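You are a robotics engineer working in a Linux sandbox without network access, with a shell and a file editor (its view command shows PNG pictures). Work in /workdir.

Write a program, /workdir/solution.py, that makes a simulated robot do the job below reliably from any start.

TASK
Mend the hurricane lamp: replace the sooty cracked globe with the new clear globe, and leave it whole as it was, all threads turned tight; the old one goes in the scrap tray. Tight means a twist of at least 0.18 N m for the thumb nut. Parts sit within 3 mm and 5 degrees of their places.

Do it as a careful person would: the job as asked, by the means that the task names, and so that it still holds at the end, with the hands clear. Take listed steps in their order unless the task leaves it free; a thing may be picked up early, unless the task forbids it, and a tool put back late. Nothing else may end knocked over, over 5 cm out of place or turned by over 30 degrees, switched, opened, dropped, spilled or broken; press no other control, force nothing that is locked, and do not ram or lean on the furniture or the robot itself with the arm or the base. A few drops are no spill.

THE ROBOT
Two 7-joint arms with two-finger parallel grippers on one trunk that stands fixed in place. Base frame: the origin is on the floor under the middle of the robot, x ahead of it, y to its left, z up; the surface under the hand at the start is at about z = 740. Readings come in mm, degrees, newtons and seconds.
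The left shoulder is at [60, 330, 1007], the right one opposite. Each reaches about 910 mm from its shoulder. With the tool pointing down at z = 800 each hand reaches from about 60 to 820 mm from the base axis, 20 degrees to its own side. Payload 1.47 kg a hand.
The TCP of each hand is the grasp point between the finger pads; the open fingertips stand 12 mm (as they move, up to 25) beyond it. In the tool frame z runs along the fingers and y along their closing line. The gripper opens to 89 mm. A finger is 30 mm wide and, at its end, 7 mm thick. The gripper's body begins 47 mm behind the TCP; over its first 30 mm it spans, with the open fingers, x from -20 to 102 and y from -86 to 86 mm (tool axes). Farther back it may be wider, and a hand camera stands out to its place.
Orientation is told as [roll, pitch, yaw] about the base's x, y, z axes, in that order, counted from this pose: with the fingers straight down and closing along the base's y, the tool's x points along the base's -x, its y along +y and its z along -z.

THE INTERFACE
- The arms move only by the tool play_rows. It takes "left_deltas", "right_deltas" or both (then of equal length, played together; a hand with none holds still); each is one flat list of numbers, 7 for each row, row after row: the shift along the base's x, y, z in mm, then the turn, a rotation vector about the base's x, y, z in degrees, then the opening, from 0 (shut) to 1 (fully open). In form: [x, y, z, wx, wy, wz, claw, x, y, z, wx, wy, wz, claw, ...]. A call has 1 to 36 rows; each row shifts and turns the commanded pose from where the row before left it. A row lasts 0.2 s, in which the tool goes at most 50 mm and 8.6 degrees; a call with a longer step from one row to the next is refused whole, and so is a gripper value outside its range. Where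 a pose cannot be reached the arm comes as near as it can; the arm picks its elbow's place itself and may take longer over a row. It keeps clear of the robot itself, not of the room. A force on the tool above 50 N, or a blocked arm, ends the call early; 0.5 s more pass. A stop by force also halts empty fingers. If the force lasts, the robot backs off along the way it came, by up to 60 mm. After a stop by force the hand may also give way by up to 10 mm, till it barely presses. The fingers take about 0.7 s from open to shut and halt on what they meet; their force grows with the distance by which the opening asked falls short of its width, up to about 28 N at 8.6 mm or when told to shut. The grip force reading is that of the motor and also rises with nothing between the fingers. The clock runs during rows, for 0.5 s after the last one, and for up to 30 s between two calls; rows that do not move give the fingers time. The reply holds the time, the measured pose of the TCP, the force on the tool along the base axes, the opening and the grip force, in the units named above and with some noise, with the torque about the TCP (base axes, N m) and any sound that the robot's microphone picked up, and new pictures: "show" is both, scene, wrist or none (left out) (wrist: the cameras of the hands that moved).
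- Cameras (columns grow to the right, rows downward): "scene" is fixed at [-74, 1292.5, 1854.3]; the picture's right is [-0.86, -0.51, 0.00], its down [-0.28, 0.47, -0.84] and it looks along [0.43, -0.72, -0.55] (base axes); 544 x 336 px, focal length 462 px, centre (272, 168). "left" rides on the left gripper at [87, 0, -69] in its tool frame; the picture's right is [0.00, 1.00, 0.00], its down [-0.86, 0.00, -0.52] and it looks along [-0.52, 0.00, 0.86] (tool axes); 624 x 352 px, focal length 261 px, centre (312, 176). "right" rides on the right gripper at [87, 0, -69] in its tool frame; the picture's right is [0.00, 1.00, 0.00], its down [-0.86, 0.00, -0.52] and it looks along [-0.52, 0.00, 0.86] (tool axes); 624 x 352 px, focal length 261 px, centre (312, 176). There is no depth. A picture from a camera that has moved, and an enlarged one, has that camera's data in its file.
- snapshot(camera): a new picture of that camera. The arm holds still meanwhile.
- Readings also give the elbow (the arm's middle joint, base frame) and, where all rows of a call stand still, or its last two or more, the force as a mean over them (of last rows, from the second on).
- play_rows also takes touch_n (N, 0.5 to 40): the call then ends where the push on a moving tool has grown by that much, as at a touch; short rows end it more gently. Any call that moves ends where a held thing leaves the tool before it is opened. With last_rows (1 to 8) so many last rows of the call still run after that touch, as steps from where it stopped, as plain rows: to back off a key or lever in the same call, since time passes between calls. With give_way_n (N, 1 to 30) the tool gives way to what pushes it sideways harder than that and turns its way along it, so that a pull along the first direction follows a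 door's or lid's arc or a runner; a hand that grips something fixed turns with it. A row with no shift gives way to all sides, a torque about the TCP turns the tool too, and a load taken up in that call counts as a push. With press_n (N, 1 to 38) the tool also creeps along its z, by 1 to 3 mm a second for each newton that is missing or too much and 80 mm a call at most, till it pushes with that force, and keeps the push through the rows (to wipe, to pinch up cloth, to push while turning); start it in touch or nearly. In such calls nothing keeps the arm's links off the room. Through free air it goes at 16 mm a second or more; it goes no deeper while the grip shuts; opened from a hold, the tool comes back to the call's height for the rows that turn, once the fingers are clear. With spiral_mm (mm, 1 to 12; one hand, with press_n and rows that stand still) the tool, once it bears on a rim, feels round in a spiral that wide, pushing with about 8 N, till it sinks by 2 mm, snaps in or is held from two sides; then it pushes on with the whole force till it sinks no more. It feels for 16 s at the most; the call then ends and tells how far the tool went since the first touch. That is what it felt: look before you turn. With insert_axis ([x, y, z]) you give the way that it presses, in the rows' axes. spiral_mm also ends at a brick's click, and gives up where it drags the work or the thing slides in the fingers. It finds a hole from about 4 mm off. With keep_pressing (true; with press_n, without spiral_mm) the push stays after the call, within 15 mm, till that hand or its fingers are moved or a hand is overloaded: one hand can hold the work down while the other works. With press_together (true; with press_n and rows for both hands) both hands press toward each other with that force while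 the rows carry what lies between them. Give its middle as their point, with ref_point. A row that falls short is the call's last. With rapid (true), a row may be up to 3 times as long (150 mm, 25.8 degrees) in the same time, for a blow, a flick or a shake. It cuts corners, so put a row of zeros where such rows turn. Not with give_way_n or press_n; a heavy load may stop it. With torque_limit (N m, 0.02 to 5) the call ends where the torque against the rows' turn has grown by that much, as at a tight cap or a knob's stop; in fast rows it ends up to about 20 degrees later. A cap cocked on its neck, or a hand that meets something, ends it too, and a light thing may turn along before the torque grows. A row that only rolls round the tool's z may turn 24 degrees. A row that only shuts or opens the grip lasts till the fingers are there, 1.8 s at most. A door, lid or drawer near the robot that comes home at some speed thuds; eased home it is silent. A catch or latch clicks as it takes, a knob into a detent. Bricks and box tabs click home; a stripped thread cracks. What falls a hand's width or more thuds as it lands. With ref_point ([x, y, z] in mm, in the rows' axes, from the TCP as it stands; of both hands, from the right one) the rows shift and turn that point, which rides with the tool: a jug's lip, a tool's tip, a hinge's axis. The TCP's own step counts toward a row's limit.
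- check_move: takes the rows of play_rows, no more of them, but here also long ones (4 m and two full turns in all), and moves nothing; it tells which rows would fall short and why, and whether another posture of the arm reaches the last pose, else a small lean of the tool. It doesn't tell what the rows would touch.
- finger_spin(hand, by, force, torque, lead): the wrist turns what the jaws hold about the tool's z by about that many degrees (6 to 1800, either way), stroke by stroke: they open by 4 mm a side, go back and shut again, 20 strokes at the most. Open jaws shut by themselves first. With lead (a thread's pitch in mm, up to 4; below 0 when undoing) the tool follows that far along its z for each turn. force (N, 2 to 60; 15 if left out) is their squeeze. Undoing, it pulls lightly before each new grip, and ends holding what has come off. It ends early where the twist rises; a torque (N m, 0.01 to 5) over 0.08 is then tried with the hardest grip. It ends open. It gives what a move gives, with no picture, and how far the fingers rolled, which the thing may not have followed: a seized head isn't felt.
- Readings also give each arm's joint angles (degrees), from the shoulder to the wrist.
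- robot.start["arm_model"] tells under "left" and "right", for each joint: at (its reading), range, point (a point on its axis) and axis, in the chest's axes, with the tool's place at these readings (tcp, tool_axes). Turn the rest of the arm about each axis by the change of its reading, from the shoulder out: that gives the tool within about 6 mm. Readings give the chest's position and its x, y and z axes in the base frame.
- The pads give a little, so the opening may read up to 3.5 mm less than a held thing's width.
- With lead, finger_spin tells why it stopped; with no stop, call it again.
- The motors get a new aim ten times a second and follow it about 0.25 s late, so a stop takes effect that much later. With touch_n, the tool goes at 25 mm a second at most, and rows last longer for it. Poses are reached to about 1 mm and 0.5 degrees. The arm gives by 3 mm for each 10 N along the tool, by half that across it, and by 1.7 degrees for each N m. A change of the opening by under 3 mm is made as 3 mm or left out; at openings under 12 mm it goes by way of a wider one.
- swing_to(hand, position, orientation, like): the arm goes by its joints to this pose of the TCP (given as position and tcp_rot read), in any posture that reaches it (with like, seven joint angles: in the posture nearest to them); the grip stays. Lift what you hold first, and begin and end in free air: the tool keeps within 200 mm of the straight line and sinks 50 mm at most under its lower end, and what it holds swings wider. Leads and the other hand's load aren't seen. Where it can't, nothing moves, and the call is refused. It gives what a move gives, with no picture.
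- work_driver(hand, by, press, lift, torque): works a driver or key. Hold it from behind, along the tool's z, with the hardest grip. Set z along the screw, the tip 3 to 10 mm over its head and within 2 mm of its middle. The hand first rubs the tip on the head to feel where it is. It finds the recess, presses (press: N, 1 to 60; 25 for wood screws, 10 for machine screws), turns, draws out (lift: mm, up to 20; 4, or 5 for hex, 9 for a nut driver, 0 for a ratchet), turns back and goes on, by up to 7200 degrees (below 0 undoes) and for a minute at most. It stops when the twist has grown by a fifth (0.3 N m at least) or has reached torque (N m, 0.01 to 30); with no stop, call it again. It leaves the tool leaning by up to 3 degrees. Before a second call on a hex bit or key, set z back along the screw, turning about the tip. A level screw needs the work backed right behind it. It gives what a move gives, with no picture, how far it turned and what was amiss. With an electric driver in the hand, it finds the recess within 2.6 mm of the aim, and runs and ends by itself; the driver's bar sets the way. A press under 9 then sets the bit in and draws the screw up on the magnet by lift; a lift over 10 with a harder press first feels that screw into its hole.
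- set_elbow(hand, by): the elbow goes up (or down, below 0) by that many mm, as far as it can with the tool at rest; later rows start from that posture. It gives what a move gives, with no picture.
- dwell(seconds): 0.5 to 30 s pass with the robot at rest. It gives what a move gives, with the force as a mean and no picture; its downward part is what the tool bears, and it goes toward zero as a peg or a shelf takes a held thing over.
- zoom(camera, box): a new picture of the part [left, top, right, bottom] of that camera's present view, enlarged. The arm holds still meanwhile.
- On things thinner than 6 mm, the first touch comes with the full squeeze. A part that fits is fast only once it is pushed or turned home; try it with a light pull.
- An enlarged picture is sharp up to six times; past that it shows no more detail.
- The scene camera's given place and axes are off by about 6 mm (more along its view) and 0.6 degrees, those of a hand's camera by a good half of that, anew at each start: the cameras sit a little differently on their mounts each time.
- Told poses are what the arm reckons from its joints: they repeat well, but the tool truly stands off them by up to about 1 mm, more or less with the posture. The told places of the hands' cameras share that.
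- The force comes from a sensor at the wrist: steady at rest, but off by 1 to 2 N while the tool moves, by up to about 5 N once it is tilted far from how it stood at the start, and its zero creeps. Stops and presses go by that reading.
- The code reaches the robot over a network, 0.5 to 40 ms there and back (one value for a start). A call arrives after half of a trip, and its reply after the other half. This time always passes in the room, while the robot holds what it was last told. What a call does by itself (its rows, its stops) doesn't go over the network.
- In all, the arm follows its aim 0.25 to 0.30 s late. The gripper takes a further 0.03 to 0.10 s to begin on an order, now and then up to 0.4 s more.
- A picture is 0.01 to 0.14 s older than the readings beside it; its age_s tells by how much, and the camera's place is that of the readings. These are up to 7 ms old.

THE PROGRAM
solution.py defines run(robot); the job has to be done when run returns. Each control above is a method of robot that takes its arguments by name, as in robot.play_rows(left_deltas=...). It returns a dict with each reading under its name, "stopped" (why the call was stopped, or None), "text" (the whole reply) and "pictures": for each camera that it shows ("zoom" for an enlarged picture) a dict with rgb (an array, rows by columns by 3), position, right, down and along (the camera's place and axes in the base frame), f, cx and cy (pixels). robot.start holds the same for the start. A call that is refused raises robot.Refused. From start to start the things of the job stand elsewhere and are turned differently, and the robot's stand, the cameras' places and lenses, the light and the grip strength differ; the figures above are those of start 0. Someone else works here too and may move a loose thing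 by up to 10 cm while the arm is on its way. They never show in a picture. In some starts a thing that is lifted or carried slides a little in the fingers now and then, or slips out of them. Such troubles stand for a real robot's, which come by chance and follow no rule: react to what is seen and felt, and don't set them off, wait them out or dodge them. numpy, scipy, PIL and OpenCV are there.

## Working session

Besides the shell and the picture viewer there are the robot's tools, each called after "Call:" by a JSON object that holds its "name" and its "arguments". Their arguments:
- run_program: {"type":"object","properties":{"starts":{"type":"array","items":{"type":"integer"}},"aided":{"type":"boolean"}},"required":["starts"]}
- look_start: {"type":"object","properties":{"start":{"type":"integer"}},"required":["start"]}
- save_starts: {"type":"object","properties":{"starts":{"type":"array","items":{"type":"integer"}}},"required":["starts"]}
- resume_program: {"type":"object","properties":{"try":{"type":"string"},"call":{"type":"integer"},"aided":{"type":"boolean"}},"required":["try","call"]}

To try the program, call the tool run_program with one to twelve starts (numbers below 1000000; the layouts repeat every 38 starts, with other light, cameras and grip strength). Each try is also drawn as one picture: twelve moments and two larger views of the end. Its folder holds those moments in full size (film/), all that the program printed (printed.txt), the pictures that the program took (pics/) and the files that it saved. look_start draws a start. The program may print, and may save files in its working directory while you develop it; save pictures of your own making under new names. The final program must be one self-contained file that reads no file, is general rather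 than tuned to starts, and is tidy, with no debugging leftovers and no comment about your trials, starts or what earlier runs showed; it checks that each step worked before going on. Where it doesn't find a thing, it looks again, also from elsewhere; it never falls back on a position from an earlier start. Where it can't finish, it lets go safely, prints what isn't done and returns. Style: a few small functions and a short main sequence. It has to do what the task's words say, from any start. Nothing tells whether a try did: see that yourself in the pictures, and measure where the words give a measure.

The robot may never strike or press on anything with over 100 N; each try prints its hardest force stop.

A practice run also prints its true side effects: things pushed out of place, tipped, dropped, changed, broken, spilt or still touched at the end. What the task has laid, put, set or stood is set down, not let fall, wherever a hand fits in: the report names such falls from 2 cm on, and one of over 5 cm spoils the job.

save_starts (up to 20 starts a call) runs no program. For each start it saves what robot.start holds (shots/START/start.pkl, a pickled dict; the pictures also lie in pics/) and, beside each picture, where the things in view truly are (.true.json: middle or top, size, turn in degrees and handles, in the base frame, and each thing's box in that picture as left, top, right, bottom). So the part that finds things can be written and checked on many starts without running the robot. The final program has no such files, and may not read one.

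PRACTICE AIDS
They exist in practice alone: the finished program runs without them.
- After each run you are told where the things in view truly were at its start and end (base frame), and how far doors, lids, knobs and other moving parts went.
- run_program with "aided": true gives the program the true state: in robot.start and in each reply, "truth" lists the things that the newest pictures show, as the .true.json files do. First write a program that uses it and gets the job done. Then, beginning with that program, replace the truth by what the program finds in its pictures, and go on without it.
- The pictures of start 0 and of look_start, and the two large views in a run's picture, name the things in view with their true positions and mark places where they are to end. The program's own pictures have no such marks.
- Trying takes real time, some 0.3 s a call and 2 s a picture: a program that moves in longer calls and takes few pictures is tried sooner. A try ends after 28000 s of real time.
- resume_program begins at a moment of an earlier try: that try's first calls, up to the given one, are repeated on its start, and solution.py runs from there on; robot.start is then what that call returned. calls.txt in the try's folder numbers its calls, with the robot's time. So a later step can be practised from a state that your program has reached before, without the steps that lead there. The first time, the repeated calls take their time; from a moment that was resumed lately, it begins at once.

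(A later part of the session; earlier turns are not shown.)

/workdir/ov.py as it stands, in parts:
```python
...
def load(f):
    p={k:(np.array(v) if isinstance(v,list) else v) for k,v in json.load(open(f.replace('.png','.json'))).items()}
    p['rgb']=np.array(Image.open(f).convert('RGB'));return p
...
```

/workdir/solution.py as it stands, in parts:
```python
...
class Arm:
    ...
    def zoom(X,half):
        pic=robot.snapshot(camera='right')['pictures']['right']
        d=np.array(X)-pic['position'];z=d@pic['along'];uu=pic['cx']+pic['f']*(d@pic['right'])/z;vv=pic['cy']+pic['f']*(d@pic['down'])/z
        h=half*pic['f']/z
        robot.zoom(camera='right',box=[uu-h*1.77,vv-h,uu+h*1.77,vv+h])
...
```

View /workdir/v/a.png

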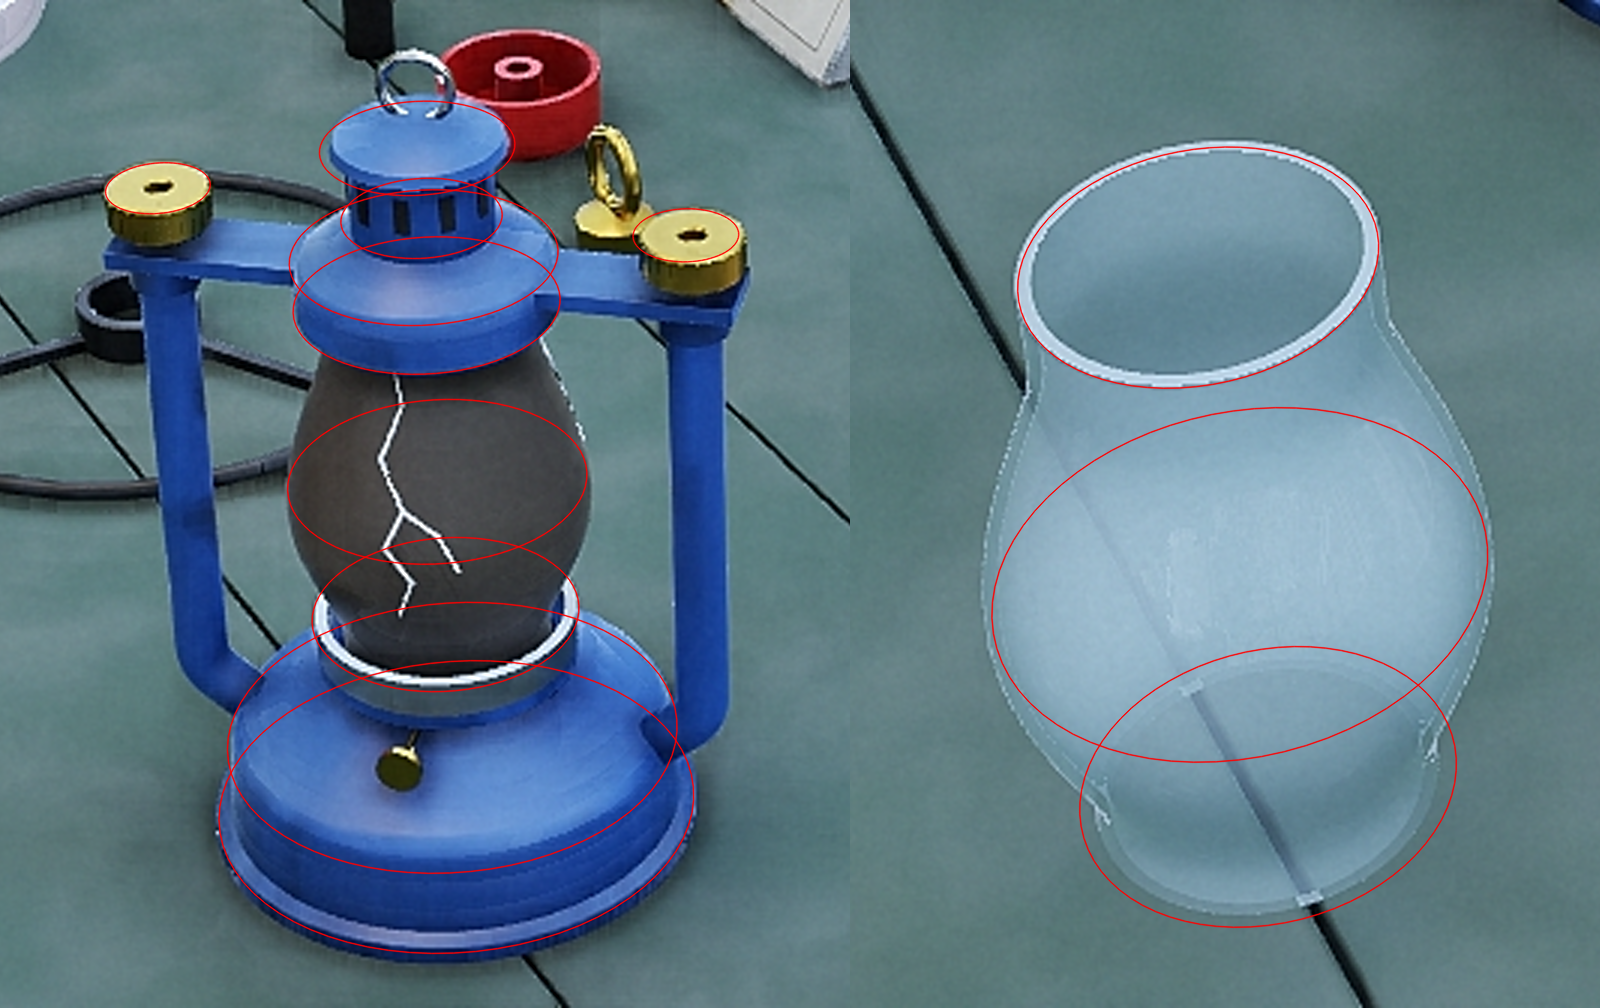

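```bash
cd /workdir; cat > motion.py <<'E'
import cv2
import numpy as np
from scipy import ndimage
from scipy.optimize import least_squares
from scipy.spatial.transform import Rotation

TABLE = 740.0
SHOULDER = {"left": np.array([60.0, 330.0, 1007.0]), "right": np.array([60.0, -330.0, 1007.0])}
UP = np.array([0.0, 0.0, 1.0])
FULL_GAP = 88.8


class Trouble(Exception):
    """A step did not work and could not be put right."""


def wrap(angle, period=360.0):
    return (angle + period / 2) % period - period / 2


def unit(angle):
    return np.array([np.cos(np.radians(angle)), np.sin(np.radians(angle)), 0.0])


def bearing(v):
    return np.degrees(np.arctan2(v[1], v[0]))


def at(xy, z):
    return np.array([xy[0], xy[1], z], float)


def axes_of(heading, lean=0.0, spin=0.0):
    """Tool axes: the fingers lean out along the heading, where the camera is unless spun."""
    turn = Rotation.from_euler("ZYZ", [heading, -lean, spin], degrees=True)
    return turn.as_matrix() @ np.diag([1.0, -1.0, -1.0])


def tip_length(gap):
    """How far the fingertips stand beyond the TCP."""
    return np.interp(gap, [0, 27, 53, 70, 89], [24.4, 25.1, 22.6, 19.0, 12.2])


class Arm:
    def __init__(self, robot, hand):
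        self.robot, self.hand = robot, hand
        self.claw = 1.0
        self.stance = np.zeros(3)
        self.read(robot.start)
        self.aim, self.aim_axes = self.pos, self.axes

    def read(self, reply):
        get = lambda name: np.array(reply[f"{self.hand}_{name}"], float)
        self.reply = reply
        self.pos, self.gap = get("position"), float(get("finger_gap"))
        self.force, self.twist = get("contact_force"), get("wrist_torque")[2]
        self.axes = Rotation.from_euler("xyz", get("tcp_rot"), degrees=True).as_matrix() @ np.diag([-1.0, 1.0, -1.0])
        self.joints = get("joint angles")

    def outward(self, point):
        return bearing(at(point, 0) - SHOULDER[self.hand])

    def swing(self, point, stance):
        axes = axes_of(*stance)
        side = -1 if self.hand == "left" else 1
        angles = Rotation.from_matrix(axes @ np.diag([-1.0, 1.0, -1.0])).as_euler("xyz", degrees=True)
        self.read(self.robot.swing_to(hand=self.hand, position=list(map(float, point)), orientation=angles.tolist(),
                                      like=[float(side * self.outward(point)), -10, 0, 100, 0, 70, 0]))
        self.aim, self.aim_axes, self.stance = np.array(point, float), axes, np.array(stance, float)

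    def play(self, rows, **options):
        for first in range(0, len(rows), 36):
            flat = [float(v) for row in rows[first:first + 36] for v in row]
            self.read(self.robot.play_rows(**{self.hand + "_deltas": flat}, **options))
            if self.reply["stopped"]:
                break
        if self.reply["stopped"] or "press_n" in options:
            self.aim, self.aim_axes = self.pos, self.axes
        elif np.linalg.norm(self.force) < 3:
            self.aim = np.clip(self.aim, self.pos - 0.5, self.pos + 0.5)
        return not self.reply["stopped"]

    def move(self, point=None, stance=None, step=30.0, turn=7.0, rest=0, **options):
        point = self.aim if point is None else np.array(point, float)
        stance = self.stance if stance is None else np.array(stance, float)
        count = int(np.ceil(max(1, np.linalg.norm(point - self.aim) / step, np.abs(stance - self.stance).sum() / turn)))
        rows, shift = [], (point - self.aim) / count
        for share in np.arange(1, count + 1) / count:
            axes = axes_of(*(self.stance + share * (stance - self.stance)))
            rows.append([*shift, *Rotation.from_matrix(axes @ self.aim_axes.T).as_rotvec(degrees=True), self.claw])
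            self.aim_axes = axes
        self.aim, self.stance = point, stance
        return self.play(rows + [[0] * 6 + [self.claw]] * rest, **options)

    def roll(self, angle, rise=0.0, turn=24.0, rest=0, **options):
        count = int(np.ceil(abs(angle) / turn))
        axis = -self.aim_axes[:, 2]
        rows = [[0, 0, rise / count, *(axis * angle / count), self.claw]] * count
        before = self.joints[6]
        self.aim = self.aim + rise * UP
        self.aim_axes = Rotation.from_rotvec(axis * angle, degrees=True).as_matrix() @ self.aim_axes
        done = self.play(rows + [[0] * 6 + [self.claw]] * rest, **options)
        if not done or "press_n" in options:
            rough = self.stance[0] + (self.joints[6] - before) * (1 if self.hand == "left" else -1)
            angle = rough + wrap(bearing(self.axes[:, 0]) - rough) - self.stance[0]
        self.stance = self.stance + [angle, 0, 0]
        return done

    def grip(self, gap):
        self.claw = min(1.0, gap / FULL_GAP)
        self.play([[0] * 6 + [self.claw]])
        return self.gap

    def wait(self):
        self.play([[0] * 6 + [self.claw]] * 2)
E
cat > dev.py <<'E'

import json, os
def show(a,tag=''):
    r=a.reply;h=a.hand
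    print(tag,'t',r['time_s'],r[h+'_position'],r[h+'_tcp_rot'],'F',r[h+'_contact_force'],'T',r[h+'_wrist_torque'],'gap',r[h+'_finger_gap'],r[h+'_grasp_force'],'J',[round(x) for x in r[h+'_joint angles']],*[l[:120] for l in r['text'].split('\n') if not l.startswith(('left_','right_','time_s','chest','left joints','right joints'))])
TRUE={}
SHOTS=[]
def note(r,tag):
    nuts=[]
    for t in r.get('truth',[]):
        if t['name']=='thumb nut': nuts.append(t)
        else: TRUE[t['name']]=t
    if nuts: TRUE['nuts']=nuts
def shot(a,tag,zoom=None):
    r=a.robot.snapshot(camera=a.hand);note(r,tag);pic=r['pictures'][a.hand]
    rec=dict(tag=tag,pic=pic,truth=r.get('truth'),pos=a.pos,axes=a.axes,gap=a.gap)
    if zoom is not None:
        X,half=zoom
        d=np.array(X)-pic['position'];z=d@pic['along'];u=pic['cx']+pic['f']*(d@pic['right'])/z;v=pic['cy']+pic['f']*(d@pic['down'])/z
        h=max(half*pic['f']/z,30)
        try: rec['zoom']=a.robot.zoom(camera=a.hand,box=[max(0,u-h*1.77),max(0,v-h),min(624,u+h*1.77),min(352,v+h)])['pictures']['zoom']
        except Exception as e: print('zoom',e)
    SHOTS.append(rec)
    return r
def dump():
    import pickle; pickle.dump(SHOTS,open('shots.pkl','wb'))
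def C(name): t=TRUE[name];return np.array(t.get('centre',t.get('top')),float)
def tr(*names):
    o=[]
    for n in names:
        for t in (TRUE['nuts'] if n=='nuts' else [TRUE[n]]): o.append((n[:10],t.get('centre',t.get('top')),t['yaw'],t.get('tilt')))
    print('   truth',*o)
E
cat > t.py <<'E'

def reach_left(hand,p,stance):
    z=axes_of(*stance)[:,2];v=p-247*z-SHOULDER[hand];side=v-(v@z)*z
    return 647-np.linalg.norm(v-76*side/np.linalg.norm(side))
def lean_for(arm,pts):
    for lean in range(0,50,3):
        if all(reach_left(arm.hand,p,(arm.outward(p),lean,0))>5 for p in pts): return lean
    return 99
def top(arm,xy,z,stance):
    p=at(xy,z)
    while reach_left(arm.hand,p,stance)<3: p=p-5*unit(arm.outward(p))
    return p
def travel(arm,xy,z,stance,h=1020):
    arm.move(top(arm,arm.aim,max(h,arm.aim[2]),arm.stance));arm.move(top(arm,xy,h,stance),stance);arm.move(top(arm,xy,z,stance))
def nut_near(xy): return min([np.array(t['centre'],float) for t in TRUE['nuts']],key=lambda c:np.linalg.norm(c[:2]-xy[:2]))
def nut_off(L,n,spot):
    az=L.outward(n)
    L.grip(40);travel(L,n,975,(az,0,0));shot(L,'nut',(at(n,925),25));n=nut_near(n)
    L.move(top(L,n,965,(az,0,0)));L.roll(-160)
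    L.move(at(n,950));L.move(at(n,938),step=5)
    for k in range(8):
        L.grip(0)
        if k==0:
            L.roll(12,turn=3,torque_limit=0.08);show(L,'break');L.roll(az+160-L.stance[0],0.5)
        else: L.roll(320,0.5)
        if k==7: break
        L.grip(36);L.roll(-320,min(944.2,938+0.89*(k+1))-L.aim[2]); L.move(at(n,L.aim[2]))
    L.move(L.aim+3*UP,rest=2);show(L,'pull')
    L.move(L.aim+12*UP,step=4);shot(L,'nut held',(L.pos-15*UP,30));tr('nuts','lamp tank')
    travel(L,spot,790,(L.outward(spot)+60,0,0));shot(L,'nut held2',(L.pos-15*UP,30));tr('nuts')
    L.move(at(spot,775));L.move(at(spot,763),step=1.5,touch_n=2.5);show(L,'nut down')
    L.grip(40);L.move(at(spot,830))
def nut_on(L,spot,side):
    travel(L,spot,830,(L.outward(spot)+60,0,0));shot(L,'nut table',(at(spot,754),25));tr('nuts');n=nut_near(spot)
    L.grip(45);L.move(at(n,800));shot(L,'nut table2',(at(n,754),25));n=nut_near(n);L.move(at(n,767),step=8);L.grip(0);show(L,'nut pick')
    L.move(at(n,800),step=10)
    lamp=C('lamp tank');stud=lamp+68*side*unit(TRUE['lamp tank']['yaw']);az=L.outward(stud)
    travel(L,stud,975,(az+160,0,0));shot(L,'stud',(at(stud,935),35));tr('nuts','lamp tank','lamp crown')
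    stud=C('lamp tank')+68*side*unit(TRUE['lamp tank']['yaw'])
    L.move(at(stud,953),step=8);L.move(press_n=4,spiral_mm=3,rest=1);show(L,'spiral')
    xy=L.pos.copy()
    for k in range(5):
        L.roll(-320,-1.2,torque_limit=0.1)
        if k==0: show(L,'first')
        L.grip(36)
        if k<4: L.roll(320,944-0.89*(k+1)-L.aim[2]);L.move(at(xy,L.aim[2]));L.grip(0)
    L.move(top(L,xy,975,L.stance));shot(L,'nut run');tr('nuts','lamp tank')
def pick(A,name,z,lean,heading,gap,depth):
    c=C(name);st=(heading,lean,0);zt=axes_of(*st)[:,2]
    A.grip(gap);travel(A,at(c,0)-60*zt,z+70,st,h=1030);shot(A,name+' pre',(at(c,z),60));c=C(name)
    p=at(c,z)-depth*zt
    A.move(top(A,p,p[2]+35,st));shot(A,name+' pre2',(at(c,z),45));
    if np.linalg.norm(C(name)-c)>3: print('MOVED',name,c,C(name));return pick(A,name,z,lean,heading,gap,depth)
    A.move(p,step=8);A.grip(0);show(A,'pick '+name);shot(A,name+' grasp')
    return p-at(c,0)
def run(robot):
    try: job(robot)
    finally: dump()
def job(robot):
    L=Arm(robot,'left');R=Arm(robot,'right');note(robot.start,'')
    PARK={'right':([330,-450,1080],(-20,0,0)),'left':([330,470,1080],(20,0,0))}
    R.swing(*PARK['right']);L.swing([470,300,1200],(0,25,0));show(L,'over');shot(L,'over')
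    L.move([500,0,1200],(0,30,0));shot(L,'over')
    lamp=C('lamp tank');globe=C('clear globe');tray=C('scrap tray')
    cands=[np.array([x,y,0.]) for x in range(380,480,20) for y in range(100,560,20)]
    spots=[]
    for k in range(3):
        s=max(cands,key=lambda c:min([np.linalg.norm((c-lamp)[:2])-110,np.linalg.norm((c-globe)[:2])-70,np.linalg.norm(c[:2]-[600,520])-80,120]+[np.linalg.norm(c-o)-40 for o in spots])-0.01*np.linalg.norm((c-lamp)[:2]));spots.append(s)
    print('spots',spots)
    nuts=sorted([np.array(t['centre'],float) for t in TRUE['nuts']],key=lambda c:np.linalg.norm((c-SHOULDER['left'])[:2]))
    for dz,sp in [(1020,0),(1020,90),(1020,160),(965,160),(965,60),(965,-60),(965,-160)]:
        L.move(top(L,nuts[0],dz,(0,0,0)),(L.outward(nuts[0])+sp,0,0));shot(L,'calib',(at(nuts[0],925),25))
    for n,s in zip(nuts,spots[1:]): nut_off(L,n,s)
    yaw=TRUE['lamp crown']['yaw'];az=L.outward(lamp);h=az+wrap(yaw-az,180)
    off=pick(L,'lamp crown',945,0,h,60,-0+2)
    L.move(L.aim+25*UP,step=5);shot(L,'crown held');tr('lamp crown','lamp tank','sooty cracked globe')
    hs=L.outward(spots[0])+90
    travel(L,spots[0],810,(hs,0,0),h=990);shot(L,'crown held2');tr('lamp crown')
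    L.move(at(spots[0],797));L.move(at(spots[0],780),step=2,touch_n=3);show(L,'crown down');L.grip(60);L.move(L.aim+60*UP);shot(L,'crown table');tr('lamp crown')
    lamp=C('lamp tank');tray=C('scrap tray')
    A=min([L,R],key=lambda a:lean_for(a,[at(lamp,960),at(tray,880)]));lean=lean_for(A,[at(lamp,960),at(tray,880)]);print(A.hand,'lean',lean)
    if A is R: travel(L,PARK['left'][0],1080,PARK['left'][1])
    off=pick(A,'sooty cracked globe',906,lean,A.outward(lamp),70,6)
    A.move(A.aim+55*UP,step=6);shot(A,'old held');tr('sooty cracked globe','lamp tank')
    d=unit(TRUE['lamp tank']['yaw']+90);d=d*np.sign(d@(SHOULDER[A.hand]-lamp))
    A.move(A.aim+d*90);travel(A,tray-6*np.sin(np.radians(lean))*unit(A.outward(tray)),900,(A.outward(tray),lean,0),h=1040);shot(A,'over tray');tr('sooty cracked globe','scrap tray')
    A.move(at(C('scrap tray'),875));A.move(at(C('scrap tray'),850),step=2,touch_n=3);show(A,'old down');A.grip(70);A.move(top(A,A.aim,920,A.stance));shot(A,'old in tray');tr('sooty cracked globe')
    if A is R: travel(R,PARK['right'][0],1080,PARK['right'][1])
    globe=C('clear globe');lean=lean_for(L,[at(lamp,960),at(globe,890)])
    pick(L,'clear globe',850,lean,L.outward(globe),70,6)
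    L.move(L.aim+20*UP,step=6);shot(L,'new held');tr('clear globe')
    d=unit(TRUE['lamp tank']['yaw']+90);d=d*np.sign(d@(SHOULDER['left']-lamp))
    st=(L.outward(lamp),lean,0);zt=axes_of(*st)[:,2]
    travel(L,lamp+100*d,965,st,h=1050);shot(L,'empty lamp',(at(lamp,860),90));lamp=C('lamp tank')
    L.move(at(lamp,961)-6*zt,step=15);shot(L,'new over');tr('clear globe','lamp tank')
    L.move(at(lamp,925)-6*zt,step=8);L.move(at(lamp,900)-6*zt,step=2,touch_n=3);show(L,'new down');L.grip(70);L.move(top(L,L.aim,975,L.stance));shot(L,'new in',(at(lamp,906),85));tr('clear globe','lamp tank')
    yaw=TRUE['lamp crown']['yaw'];h=hs+wrap(yaw-hs,180)
    pick(L,'lamp crown',787,0,h,60,2)
    L.move(L.aim+25*UP,step=5);shot(L,'crown held');tr('lamp crown')
    yaw=TRUE['lamp tank']['yaw'];az=L.outward(lamp);h=az+wrap(yaw-az,180)
    travel(L,lamp,975,(h,0,0),h=990);shot(L,'crown over');tr('lamp crown','lamp tank');lamp=C('lamp tank')
    L.move(at(lamp,966));L.move(at(lamp,943),step=1.5,touch_n=4);show(L,'crown on');L.grip(60);L.move(top(L,lamp,1000,L.stance));shot(L,'crown on');tr('lamp crown','lamp tank','clear globe')
    nut_on(L,spots[1],1);nut_on(L,spots[2],-1)
    travel(L,lamp,1020,(az,0,0));show(L,'end')
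E
cat motion.py dev.py t.py > solution.py
```

```text
(no output)
```

Call:
{"name": "run_program", "arguments": {"starts": [1], "aided": true}}

```text
start 1: the program ran to its end; ended at 516 s after 335 calls; force stops 0; side effects: none; picture: runs/010_start1/film.png
truly, at the start (base frame, mm): lamp tank middle [596.0, 248.0, 831.0], turned -40.0 degrees; clear globe middle [415.0, 76.0, 795.0], turned 170.0 degrees; lamp crown middle [596.0, 248.0, 934.0], turned -40.0 degrees; thumb nut middle [544.0, 292.0, 918.0], turned -40.0 degrees; thumb nut middle [647.0, 204.0, 918.0], turned -40.0 degrees; sooty cracked globe middle [596.0, 248.0, 851.0], turned -40.0 degrees; scrap tray top [684.0, -8.0, 744.0], turned 163.0 degrees
truly, at the end (base frame, mm): lamp tank middle [596.0, 245.0, 831.0], turned -44.0 degrees; clear globe middle [597.0, 245.0, 851.0], turned -168.0 degrees; lamp crown middle [596.0, 245.0, 934.0], turned -44.0 degrees; thumb nut middle [645.0, 198.0, 920.0], turned -152.0 degrees; thumb nut middle [547.0, 292.0, 920.0], turned -148.0 degrees; sooty cracked globe middle [685.0, -8.0, 799.0], turned -60.0 degrees; scrap tray top [684.0, -8.0, 744.0], turned 163.0 degrees; scrap tray middle [684.0, -8.0, 752.0], turned 163.0 degrees; perch ring middle [615.0, 520.0, 746.0], turned -90.0 degrees; hanging eye middle [770.0, 490.0, 764.0], turned -90.0 degrees
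0.0, 801.0], 101.0, 0)
   truth ('lamp crown', [597.0, 249.0, 962.0], -40.0, 0) ('lamp tank', [596.0, 248.0, 831.0], -40.0, 0)
crown on t 334.3 [596.8, 247.9, 947.5] [-0.2, 0.1, 140.2] F [-0.2, 0.0, 0.3] T [0.03, 0.02, 0.02] gap 43.7 27.7 J [129, -38, -104, 100, -38, 74, -6] stopped in row 16 (left hand): the force on the tool changed by as much as was asked; the commanded pose now lies on the
   truth ('lamp crown', [596.0, 248.0, 934.0], -40.0, 0) ('lamp tank', [596.0, 248.0, 831.0], -40.0, 0) ('clear glob', [597.0, 248.0, 851.0], -163.0, 0)
   truth ('nuts', [380.0, 260.0, 747.0], -108.0, 0) ('nuts', [380.0, 540.0, 747.0], -58.0, 0)
nut pick t 347.3 [379.3, 259.9, 767.1] [0.1, 0.2, -132.3] F [0.1, -0.2, 0.1] T [0.05, 0.02, 0.02] gap 23.6 27.8 J [82, -2, -70, 158, -6, 22, 65]
   truth ('nuts', [648.0, 205.0, 955.0], -9.0, 0) ('nuts', [380.0, 540.0, 747.0], -58.0, 0) ('lamp tank', [596.0, 248.0, 831.0], -40.0, 0) ('lamp crown', [596.0, 248.0, 934.0], -40.0, 0)
spiral t 374.6 [650.2, 200.7, 944.2] [0.1, -0.1, -34.0] F [1.0, 1.2, 3.5] T [0.01, 0.0, 0.01] gap 23.6 28.3 J [47, 36, -47, 83, 26, 73, 143] the left tool went since the first touch: [2.3, -3.4, -0.1]
first t 378.8 [650.1, 199.6, 943.6] [-0.3, -0.1, 6.7] F [-0.9, 0.3, 4.8] T [0.04, 0.03, 0.04] gap 23.6 28.1 J [9, 27, 5, 84, -2, 68, -160]
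   truth ('nuts', [650.0, 201.0, 920.0], -151.0, 0) ('nuts', [380.0, 540.0, 747.0], -58.0, 0) ('lamp tank', [600.0, 246.0, 831.0], -42.0, 0)
   truth ('nuts', [650.0, 201.0, 920.0], -151.0, 0) ('nuts', [380.0, 540.0, 747.0], -58.0, 0)
nut pick t 436.9 [380.1, 540.1, 767.6] [0.2, 0.1, -86.3] F [0.0, 0.1, 0.3] T [-0.01, 0.0, 0.02] gap 24.5 27.9 J [-19, 8, -14, 147, 4, 25, 57]
   truth ('nuts', [650.0, 201.0, 920.0], -151.0, 0) ('nuts', [550.0, 291.0, 954.0], 4.0, 0) ('lamp tank', [600.0, 246.0, 831.0], -42.0, 0) ('lamp crown', [600.0, 246.0, 934.0], -42.0, 0)
spiral t 463.5 [547.2, 291.6, 944.9] [0.0, 0.1, -23.8] F [-0.4, -2.0, 4.5] T [-0.07, -0.02, 0.01] gap 23.6 27.7 J [-8, 5, 13, 115, -1, 60, 162] the left tool went since the first touch: [-2.1, 0.0, -0.1]
first t 466.9 [546.7, 293.3, 944.0] [0.0, 0.0, 15.8] F [0.6, -0.9, 4.4] T [0.05, 0.06, 0.04] gap 23.6 27.1 J [-17, 5, 22, 115, -2, 60, -158]
   truth ('nuts', [645.0, 198.0, 920.0], -152.0, 0) ('nuts', [547.0, 292.0, 920.0], -148.0, 0) ('lamp tank', [596.0, 245.0, 831.0], -44.0, 0)
end t 516.1 [596.0, 247.1, 1019.5] [0.2, -0.1, 171.0] F [0.1, 0.1, 0.0] T [0.0, 0.04, 0.02] gap 36.3 0.0 J [5, 13, 4, 92, -1, 75, 0]
```

```bash
cd /workdir; d=$(ls -d runs/* | tail -1); ls $d; cut -c1-220 $d/printed.txt | head -42
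```

```text
calls.txt
film
film.png
pics
printed.txt
shots.pkl
solution.py
over t 6.8 [469.8, 300.3, 1200.3] [-0.1, 25.1, 179.9] F [1.3, 0.5, 0.3] T [-0.06, 0.22, -0.03] gap 88.7 0.0 J [4, -29, 1, 115, -2, 69, 5]
spots [array([420., 400.,   0.]), array([380., 260.,   0.]), array([380., 540.,   0.])]
break t 47.1 [543.0, 292.1, 937.6] [0.0, 0.0, 27.4] F [-0.1, 0.1, 0.2] T [0.02, -0.01, -0.04] gap 25.1 28.0 J [-8, 5, 13, 117, -1, 59, -147]
pull t 118.3 [542.6, 292.1, 946.6] [-0.1, -0.2, -24.6] F [0.1, -0.1, -0.3] T [0.02, 0.01, 0.0] gap 23.6 28.2 J [7, 4, -3, 116, 0, 60, 160]
   truth ('nuts', [543.0, 292.0, 940.0], -1.0, 0) ('nuts', [647.0, 204.0, 918.0], -40.0, 0) ('lamp tank', [595.0, 248.0, 831.0], -40.0, 0)
   truth ('nuts', [379.0, 259.0, 770.0], -108.0, 0) ('nuts', [647.0, 204.0, 918.0], -40.0, 0)
nut down t 129.8 [380.2, 260.3, 766.0] [-0.1, -0.1, -132.3] F [0.0, 0.0, 0.4] T [0.01, 0.03, 0.01] gap 23.6 28.3 J [15, 0, -2, 158, 0, 22, 60] stopped in row 8 (left hand): the force on the tool changed by as much as was
break t 145.1 [646.6, 203.9, 938.0] [0.1, 0.0, 8.4] F [0.0, -0.1, 0.3] T [0.05, -0.03, 0.08] gap 25.7 28.0 J [-3, 28, 19, 86, -10, 68, -154] stopped in row 2 (left hand): the torque grew by the amount asked; the commande
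pull t 216.2 [646.9, 204.1, 946.6] [-0.2, 0.1, -32.3] F [0.0, 0.0, -0.4] T [0.0, 0.0, 0.01] gap 24.5 27.7 J [33, 29, -28, 85, 14, 70, 151]
   truth ('nuts', [380.0, 260.0, 747.0], -108.0, 0) ('nuts', [647.0, 204.0, 940.0], -3.0, 0) ('lamp tank', [596.0, 248.0, 831.0], -40.0, 0)
   truth ('nuts', [380.0, 260.0, 747.0], -108.0, 0) ('nuts', [379.0, 540.0, 771.0], -58.0, 0)
nut down t 227.6 [380.0, 540.0, 765.7] [0.0, 0.0, -86.7] F [-0.1, -0.1, 0.6] T [0.01, 0.0, 0.01] gap 24.5 28.2 J [27, 15, -57, 146, 28, 28, 40] stopped in row 9 (left hand): the force on the tool changed by as much as wa
pick lamp crown t 242.6 [595.1, 247.8, 946.9] [0.0, -0.1, 139.9] F [0.1, 0.0, 0.2] T [0.03, 0.01, 0.02] gap 43.7 27.6 J [54, 22, -53, 101, 19, 66, -44]
   truth ('lamp crown', [596.0, 248.0, 960.0], -40.0, 0) ('lamp tank', [596.0, 248.0, 831.0], -40.0, 0) ('sooty crac', [595.0, 247.0, 851.0], -40.0, 0)
   truth ('lamp crown', [421.0, 400.0, 797.0], 101.0, 0)
crown down t 254.5 [420.7, 399.6, 788.8] [0.1, -0.1, -78.9] F [0.1, 0.4, 0.5] T [0.02, 0.05, 0.01] gap 43.7 27.3 J [51, 3, -61, 150, 5, 29, 87] stopped in row 7 (left hand): the force on the tool changed by as much as wa
   truth ('lamp crown', [421.0, 400.0, 776.0], 101.0, 0)
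left lean 3
pick sooty cracked globe t 268.7 [594.5, 246.9, 911.8] [-0.1, 3.0, 171.3] F [0.2, 0.1, 0.3] T [0.01, 0.04, 0.0] gap 53.9 28.1 J [56, 22, -53, 108, 22, 57, -15]
   truth ('sooty crac', [595.0, 247.0, 906.0], -40.0, 0) ('lamp tank', [596.0, 248.0, 831.0], -40.0, 0)
   truth ('sooty crac', [684.0, -8.0, 839.0], -60.0, 0) ('scrap tray', [684.0, -8.0, 752.0], 163.0, 0)
old down t 281.5 [684.4, -8.0, 860.0] [-0.1, 3.1, 151.5] F [0.3, 0.2, 0.3] T [0.03, -0.03, 0.02] gap 53.9 27.6 J [45, 61, -38, 50, 34, 74, -12] stopped in row 11 (left hand): the force on the tool changed by as much as w
   truth ('sooty crac', [685.0, -8.0, 799.0], -60.0, 0)
pick clear globe t 293.7 [415.1, 76.2, 855.8] [-0.1, -0.1, 144.5] F [-0.3, 0.0, 0.3] T [0.0, -0.02, 0.01] gap 53.6 27.4 J [81, 4, -46, 133, 4, 44, -3]
   truth ('clear glob', [415.0, 75.0, 815.0], 170.0, 0)
   truth ('clear glob', [597.0, 247.0, 906.0], -163.0, 1) ('lamp tank', [596.0, 248.0, 831.0], -40.0, 0)
new down t 306.6 [596.7, 247.9, 911.7] [0.2, -0.1, 171.2] F [0.2, -0.1, 0.2] T [0.06, -0.01, 0.01] gap 53.6 27.8 J [55, 26, -53, 104, 24, 62, -16] stopped in row 13 (left hand): the force on the tool changed by as much a
   truth ('clear glob', [597.0, 248.0, 851.0], -163.0, 0) ('lamp tank', [596.0, 248.0, 831.0], -40.0, 0)
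pick lamp crown t 320.7 [420.9, 399.6, 788.8] [-0.2, 0.0, -78.9] F [0.2, -0.3, 0.1] T [0.06, 0.02, 0.01] gap 43.7 27.9 J [63, 5, -72, 150, 10, 30, 83]
   truth ('lamp crown', [421.0, 400.0, 801.0], 101.0, 0)
   truth ('lamp crown', [597.0, 249.0, 962.0], -40.0, 0) ('lamp tank', [596.0, 248.0, 831.0], -40.0, 0)
crown on t 334.3 [596.8, 247.9, 947.5] [-0.2, 0.1, 140.2] F [-0.2, 0.0, 0.3] T [0.03, 0.02, 0.02] gap 43.7 27.7 J [129, -38, -104, 100, -38, 74, -6] stopped in row 16 (left hand): the force on the tool changed by as much
   truth ('lamp crown', [596.0, 248.0, 934.0], -40.0, 0) ('lamp tank', [596.0, 248.0, 831.0], -40.0, 0) ('clear glob', [597.0, 248.0, 851.0], -163.0, 0)
   truth ('nuts', [380.0, 260.0, 747.0], -108.0, 0) ('nuts', [380.0, 540.0, 747.0], -58.0, 0)
nut pick t 347.3 [379.3, 259.9, 767.1] [0.1, 0.2, -132.3] F [0.1, -0.2, 0.1] T [0.05, 0.02, 0.02] gap 23.6 27.8 J [82, -2, -70, 158, -6, 22, 65]
   truth ('nuts', [648.0, 205.0, 955.0], -9.0, 0) ('nuts', [380.0, 540.0, 747.0], -58.0, 0) ('lamp tank', [596.0, 248.0, 831.0], -40.0, 0) ('lamp crown', [596.0, 248.0, 934.0], -40.0, 0)
spiral t 374.6 [650.2, 200.7, 944.2] [0.1, -0.1, -34.0] F [1.0, 1.2, 3.5] T [0.01, 0.0, 0.01] gap 23.6 28.3 J [47, 36, -47, 83, 26, 73, 143] the left tool went since the first touch: [2.3, -3.4, -0.1]
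first t 378.8 [650.1, 199.6, 943.6] [-0.3, -0.1, 6.7] F [-0.9, 0.3, 4.8] T [0.04, 0.03, 0.04] gap 23.6 28.1 J [9, 27, 5, 84, -2, 68, -160]
   truth ('nuts', [650.0, 201.0, 920.0], -151.0, 0) ('nuts', [380.0, 540.0, 747.0], -58.0, 0) ('lamp tank', [600.0, 246.0, 831.0], -42.0, 0)
   truth ('nuts', [650.0, 201.0, 920.0], -151.0, 0) ('nuts', [380.0, 540.0, 747.0], -58.0, 0)
nut pick t 436.9 [380.1, 540.1, 767.6] [0.2, 0.1, -86.3] F [0.0, 0.1, 0.3] T [-0.01, 0.0, 0.02] gap 24.5 27.9 J [-19, 8, -14, 147, 4, 25, 57]
   truth ('nuts', [650.0, 201.0, 920.0], -151.0, 0) ('nuts', [550.0, 291.0, 954.0], 4.0, 0) ('lamp tank', [600.0, 246.0, 831.0], -42.0, 0) ('lamp crown', [600.0, 246.0, 934.0], -42.0, 0)
```

```bash
cd /workdir; cat > sv.py <<'E'
import sys,pickle,numpy as np
from PIL import Image,ImageDraw
def view(ims,out='v/a.png',cols=3,sc=1.0):
    w=int(max(i.shape[1] for i,_ in ims)*sc);h=int(max(i.shape[0] for i,_ in ims)*sc)
    M=Image.new('RGB',(w*cols,h*((len(ims)+cols-1)//cols)))
    for k,(i,t) in enumerate(ims):
        i=Image.fromarray(np.clip(i,0,255).astype(np.uint8)).convert('RGB');i=i.resize((int(i.width*sc),int(i.height*sc)),Image.LANCZOS);ImageDraw.Draw(i).text((2,2),str(t),fill=(255,255,0));M.paste(i,((k%cols)*w,(k//cols)*h))
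    M.save(out)
if __name__=='__main__':
    S=pickle.load(open(sys.argv[1]+'/shots.pkl','rb'))
    if len(sys.argv)==2: print([(i,s['tag']) for i,s in enumerate(S)])
    else:
        ims=[]
        for a in sys.argv[4:]:
            s=S[int(a.rstrip('z'))];ims.append((s['zoom' if a.endswith('z') else 'pic']['rgb'],a+' '+s['tag']))
        view(ims,cols=int(sys.argv[2]),sc=float(sys.argv[3]))
E
python3 sv.py runs/010_start1; python3 sv.py runs/010_start1 4 0.75 0 1 2z 6z 10z 11z 15 16 17 18 20 21 22 23 24 25 28 30 31 32 33z 34 35z 39
```

```text
[(0, 'over'), (1, 'over'), (2, 'calib'), (3, 'calib'), (4, 'calib'), (5, 'calib'), (6, 'calib'), (7, 'calib'), (8, 'calib'), (9, 'nut'), (10, 'nut held'), (11, 'nut held2'), (12, 'nut'), (13, 'nut held'), (14, 'nut held2'), (15, 'lamp crown pre'), (16, 'lamp crown pre2'), (17, 'lamp crown grasp'), (18, 'crown held'), (19, 'crown held2'), (20, 'crown table'), (21, 'sooty cracked globe pre'), (22, 'sooty cracked globe pre2'), (23, 'sooty cracked globe grasp'), (24, 'old held'), (25, 'over tray'), (26, 'old in tray'), (27, 'clear globe pre'), (28, 'clear globe pre2'), (29, 'clear globe grasp'), (30, 'new held'), (31, 'empty lamp'), (32, 'new over'), (33, 'new in'), (34, 'lamp crown pre'), (35, 'lamp crown pre2'), (36, 'lamp crown grasp'), (37, 'crown held'), (38, 'crown over'), (39, 'crown on'), (40, 'nut table'), (41, 'nut table2'), (42, 'stud'), (43, 'nut run'), (44, 'nut table'), (45, 'nut table2'), (46, 'stud'), (47, 'nut run')]
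```

View /workdir/v/a.png

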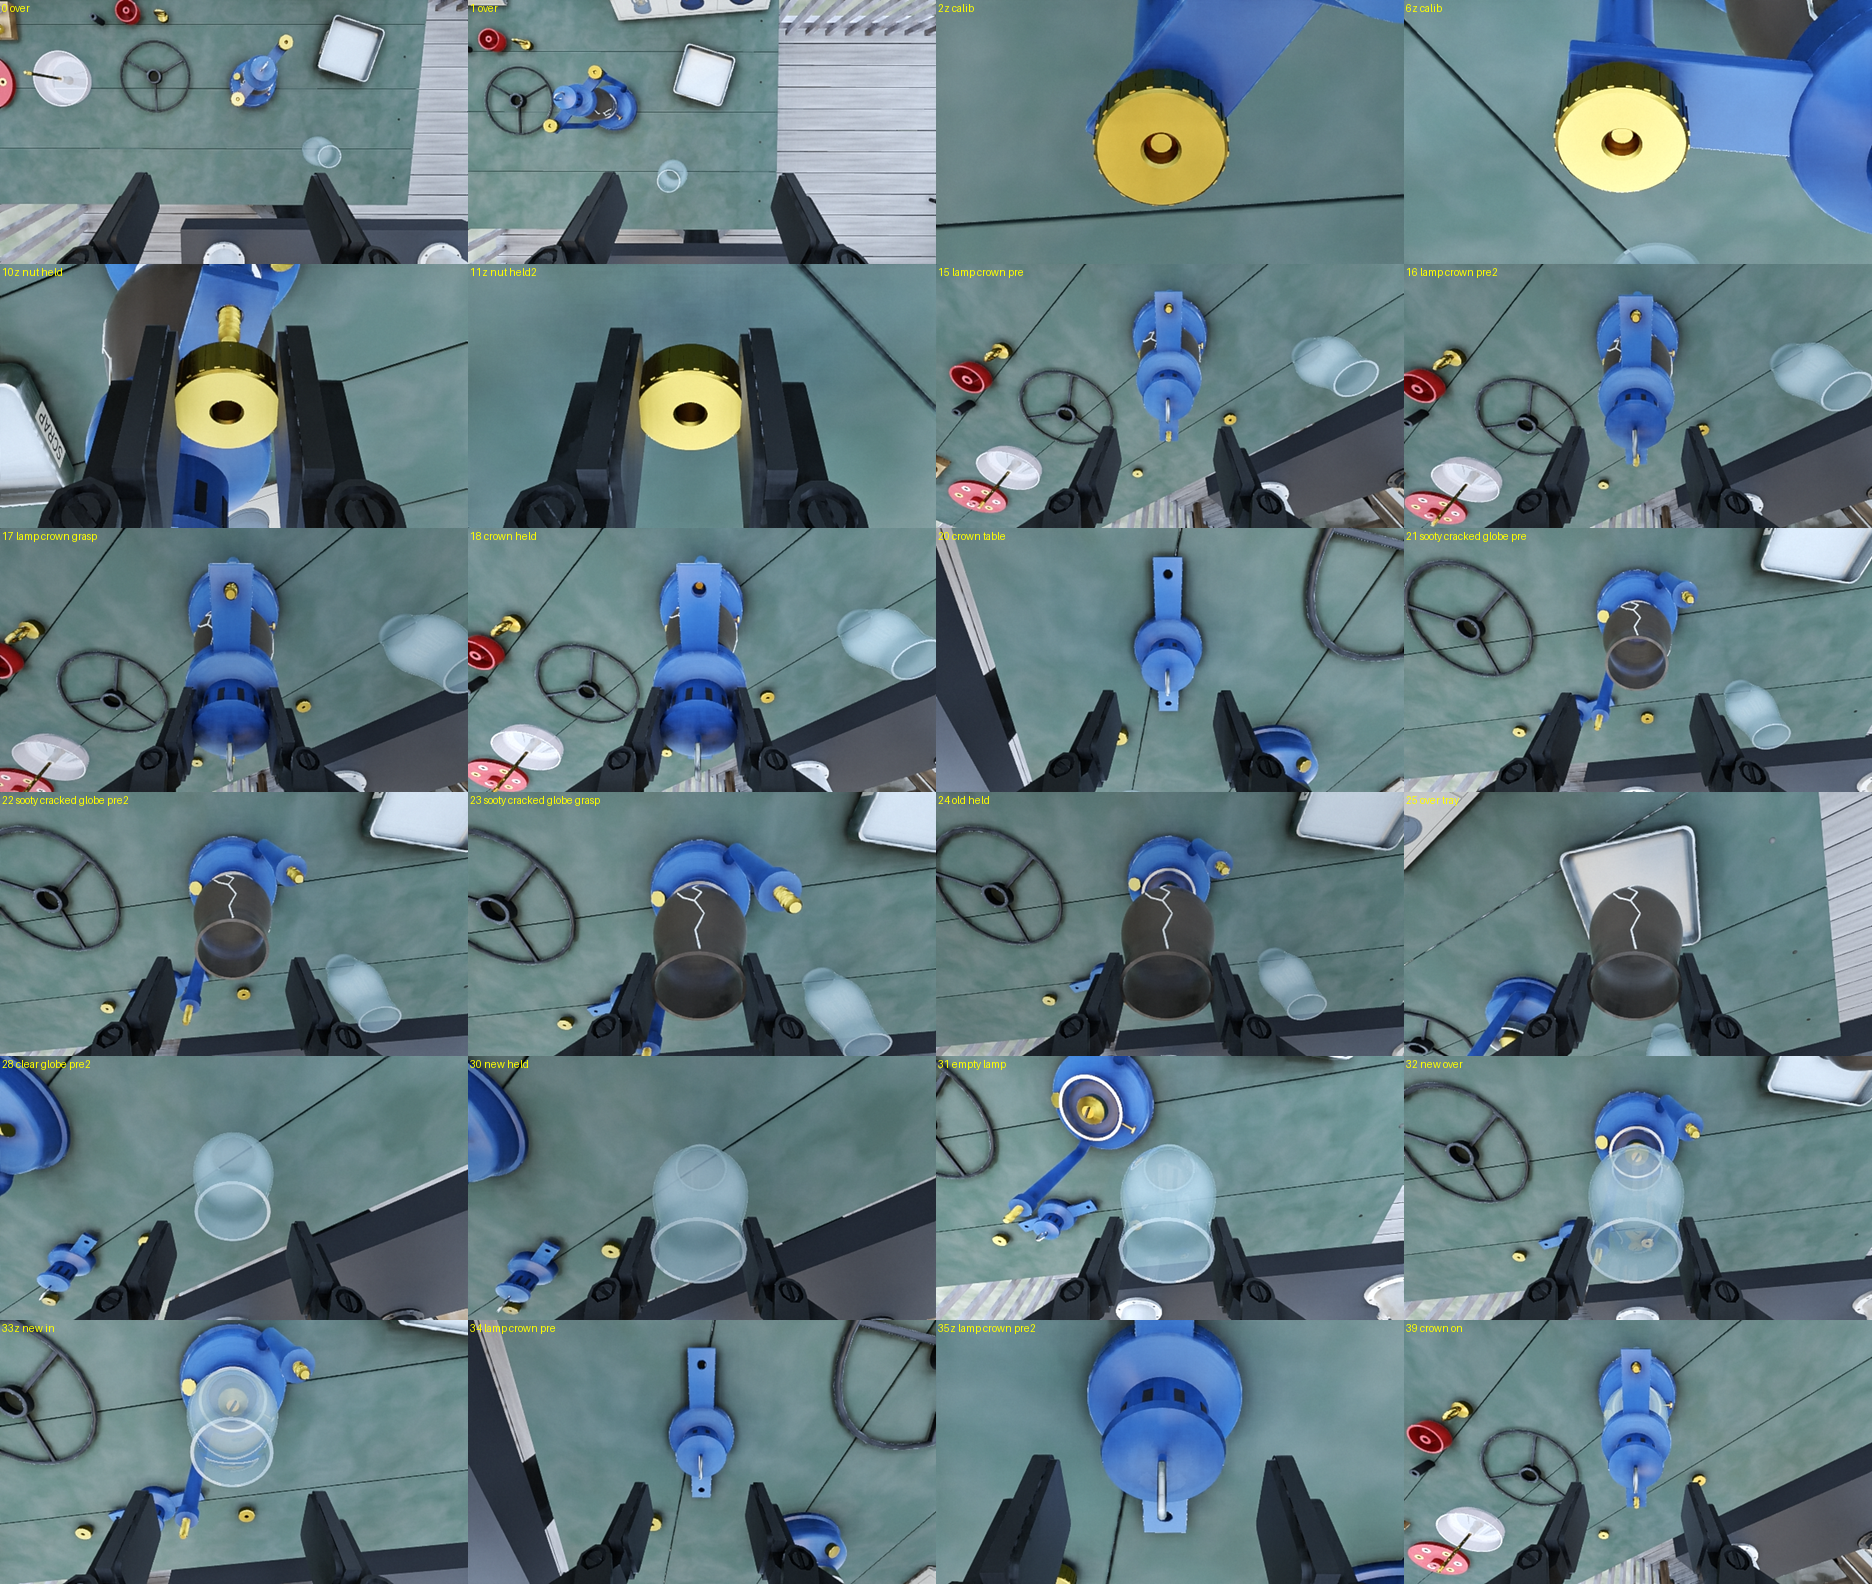

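```bash
cd /workdir; cp t.py aided1.py; cat > t.py <<'E'

def run(robot):
    L=Arm(robot,'left');R=Arm(robot,'right');note(robot.start,'')
    L.stance=np.array([bearing(L.axes[:,0]),0,0]);R.stance=np.array([-20.,0,0]);L.claw=0.42
    note(robot.snapshot(camera='scene'),'')
    lamp=C('lamp tank');yaw=TRUE['lamp tank']['yaw']
    az=R.outward(lamp)
    side=min([yaw+45+90*k for k in range(4)],key=lambda a:abs(wrap(a-az-180)))
    print(az,wrap(side))
    st=(az,50,90);zt=axes_of(*st)[:,2]
    tip=at(lamp+52*unit(side),800)
    R.grip(0);R.move(tip-150*zt+50*UP,st);show(R,'pre');R.move(tip-60*zt);R.move(tip-24*zt,step=8);show(R)
    R.move(R.aim-35*UP,step=2,touch_n=3);show(R,'touch')
    R.move(press_n=12,insert_axis=[0,0,-1],keep_pressing=True,rest=3);show(R,'press')
    note(robot.zoom(camera='scene',box=[150,120,330,260]),'');tr('lamp tank')
    for i,n in enumerate([np.array(t['centre'],float) for t in TRUE['nuts']]):
        L.move(at(n,1000));L.move(at(n,975),(L.outward(n)+150,0,0));L.move(at(n,939),step=8)
        for k in range(3):
            L.grip(0)
            if not L.roll(-300,-0.8,turn=12,torque_limit=0.1): break
            L.grip(36);L.roll(300)
        show(L,'seated');print(R.hand,L.reply['right_contact_force'])
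        o=[]
        for k in range(12 if i==0 else 40):
            L.roll(-3,rest=2);o.append(float(L.twist))
            if 'crack' in L.reply['text'] or 'sound' in L.reply['text']: print(L.reply['text'][-200:])
            if i==0 and L.twist>0.3:break
        print(o);show(L);note(robot.snapshot(camera='scene'),'');tr('lamp tank','nuts')
        L.grip(36);L.move(at(n,1000))
    R.move(R.aim+20*UP);R.move(R.aim-100*zt)
E
cat motion.py dev.py t.py > solution.py
```

```text
(no output)
```

Call:
{"name": "resume_program", "arguments": {"try": "runs/010_start1", "call": 335, "aided": true}}

```text
start 1: the program ran to its end; ended at 647 s after 77 calls; force stops 0; side effects: none; picture: runs/011_start1/film.png
truly, at the start (base frame, mm): lamp tank middle [596.0, 248.0, 831.0], turned -40.0 degrees; clear globe middle [415.0, 76.0, 795.0], turned 170.0 degrees; lamp crown middle [596.0, 248.0, 934.0], turned -40.0 degrees; thumb nut middle [544.0, 292.0, 918.0], turned -40.0 degrees; thumb nut middle [647.0, 204.0, 918.0], turned -40.0 degrees; sooty cracked globe middle [596.0, 248.0, 851.0], turned -40.0 degrees; scrap tray top [684.0, -8.0, 744.0], turned 163.0 degrees
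truly, at the end (base frame, mm): lamp tank middle [600.0, 251.0, 831.0], turned -45.0 degrees; clear globe middle [599.0, 252.0, 851.0], turned -167.0 degrees; lamp crown middle [600.0, 251.0, 934.0], turned -45.0 degrees; thumb nut middle [649.0, 203.0, 918.0], turned -37.0 degrees; thumb nut middle [552.0, 299.0, 918.0], turned -37.0 degrees; sooty cracked globe middle [685.0, -8.0, 799.0], turned -60.0 degrees; scrap tray top [684.0, -8.0, 744.0], turned 163.0 degrees; scrap tray middle [684.0, -8.0, 752.0], turned 163.0 degrees; perch ring middle [615.0, 520.0, 746.0], turned -90.0 degrees; hanging eye middle [770.0, 490.0, 764.0], turned -90.0 degrees; leaflet middle [953.0, 31.0, 873.0], turned -86.0 degrees; ant moat middle [780.0, 580.0, 752.0], turned -90.0 degrees
47.01045746067525 -89.0
pre t 524.2 [519.2, 108.1, 945.1] [50.0, 0.1, -43.1] F [1.7, 0.1, -1.7] T [0.13, 0.04, 0.14] gap 0.0 19.4 J [33, 16, 6, 127, -22, -13, -75]
 t 527.5 [584.8, 179.5, 815.0] [50.0, 0.1, -43.2] F [2.0, -0.2, -2.1] T [0.19, 0.03, 0.18] gap 0.0 19.7 J [41, 47, 2, 102, -9, -19, -85]
touch t 530.5 [584.3, 179.0, 796.0] [50.0, 0.1, -43.2] F [1.9, -0.8, -1.6] T [0.2, 0.05, 0.2] gap 0.0 19.8 J [41, 50, 1, 101, -9, -20, -85] stopped in row 12 (right hand): the force on the tool changed by as much as was asked; the commanded pose now lies on th
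press t 531.9 [585.1, 179.3, 795.4] [51.1, 0.4, -42.5] F [-2.9, -6.0, 11.7] T [0.38, 0.14, 0.28] gap 0.0 19.5 J [40, 50, 2, 100, -10, -22, -85]
   truth ('lamp tank', [597.0, 246.0, 831.0], -43.0, 0)
seated t 558.1 [646.8, 199.8, 937.5] [-0.2, -0.2, 28.5] F [1.8, -0.6, 0.3] T [-0.01, 0.03, 0.02] gap 24.8 28.1 J [-9, 29, 28, 86, -14, 68, -130] stopped in row 25 (left hand): the torque grew by the amount asked; the commanded pose is now the measured one
right [0.8, -2.2, 11.4]
[0.14, 0.31]
 t 561.2 [646.6, 199.5, 937.5] [-0.1, -0.1, 22.8] F [0.3, -1.7, -0.1] T [-0.17, 0.05, 0.31] gap 24.8 27.9 J [-10, 30, 29, 86, -15, 68, -136]
   truth ('lamp tank', [600.0, 248.0, 831.0], -45.0, 0) ('nuts', [648.0, 200.0, 918.0], -37.0, 0) ('nuts', [551.0, 296.0, 920.0], -149.0, 0)
seated t 596.1 [546.0, 294.6, 937.1] [0.3, -0.2, 46.7] F [-0.3, 1.8, 0.4] T [-0.01, 0.01, 0.04] gap 24.5 28.0 J [-26, 6, 32, 116, -4, 59, -126] stopped in row 25 (left hand): the torque grew by the amount asked; the commanded pose is now the measured one
right [0.2, -3.4, 11.7]
[0.18, 0.24, 0.31, 0.28, 0.27, 0.27, 0.17, 0.22, 0.18, 0.16, 0.16, 0.15, 0.13, 0.07, -0.01, -0.04, 0.11, 0.14, 0.3, 0.42, 0.4, 0.42, 0.34, 0.33, 0.32, 0.18, 0.28, 0.27, 0.17, 0.2, 0.14, -0.06, -0.04, -0.03, -0.03, -0.04, -0.03, -0.03, -0.04, -0.02]
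 t 641.0 [546.7, 297.2, 940.8] [0.5, 0.3, -49.0] F [-1.7, 4.0, -0.4] T [0.04, 0.09, -0.02] gap 24.8 27.8 J [-53, 98, 123, 108, -88, 124, -176] left hand out of reach, approached as far as the arm can: row 1 (row 1: joint 7 at its end (1 is at the shoulder); short
   truth ('lamp tank', [600.0, 247.0, 833.0], -45.0, 2) ('nuts', [648.0, 196.0, 919.0], -37.0, 2) ('nuts', [552.0, 292.0, 922.0], -37.0, 2)
```

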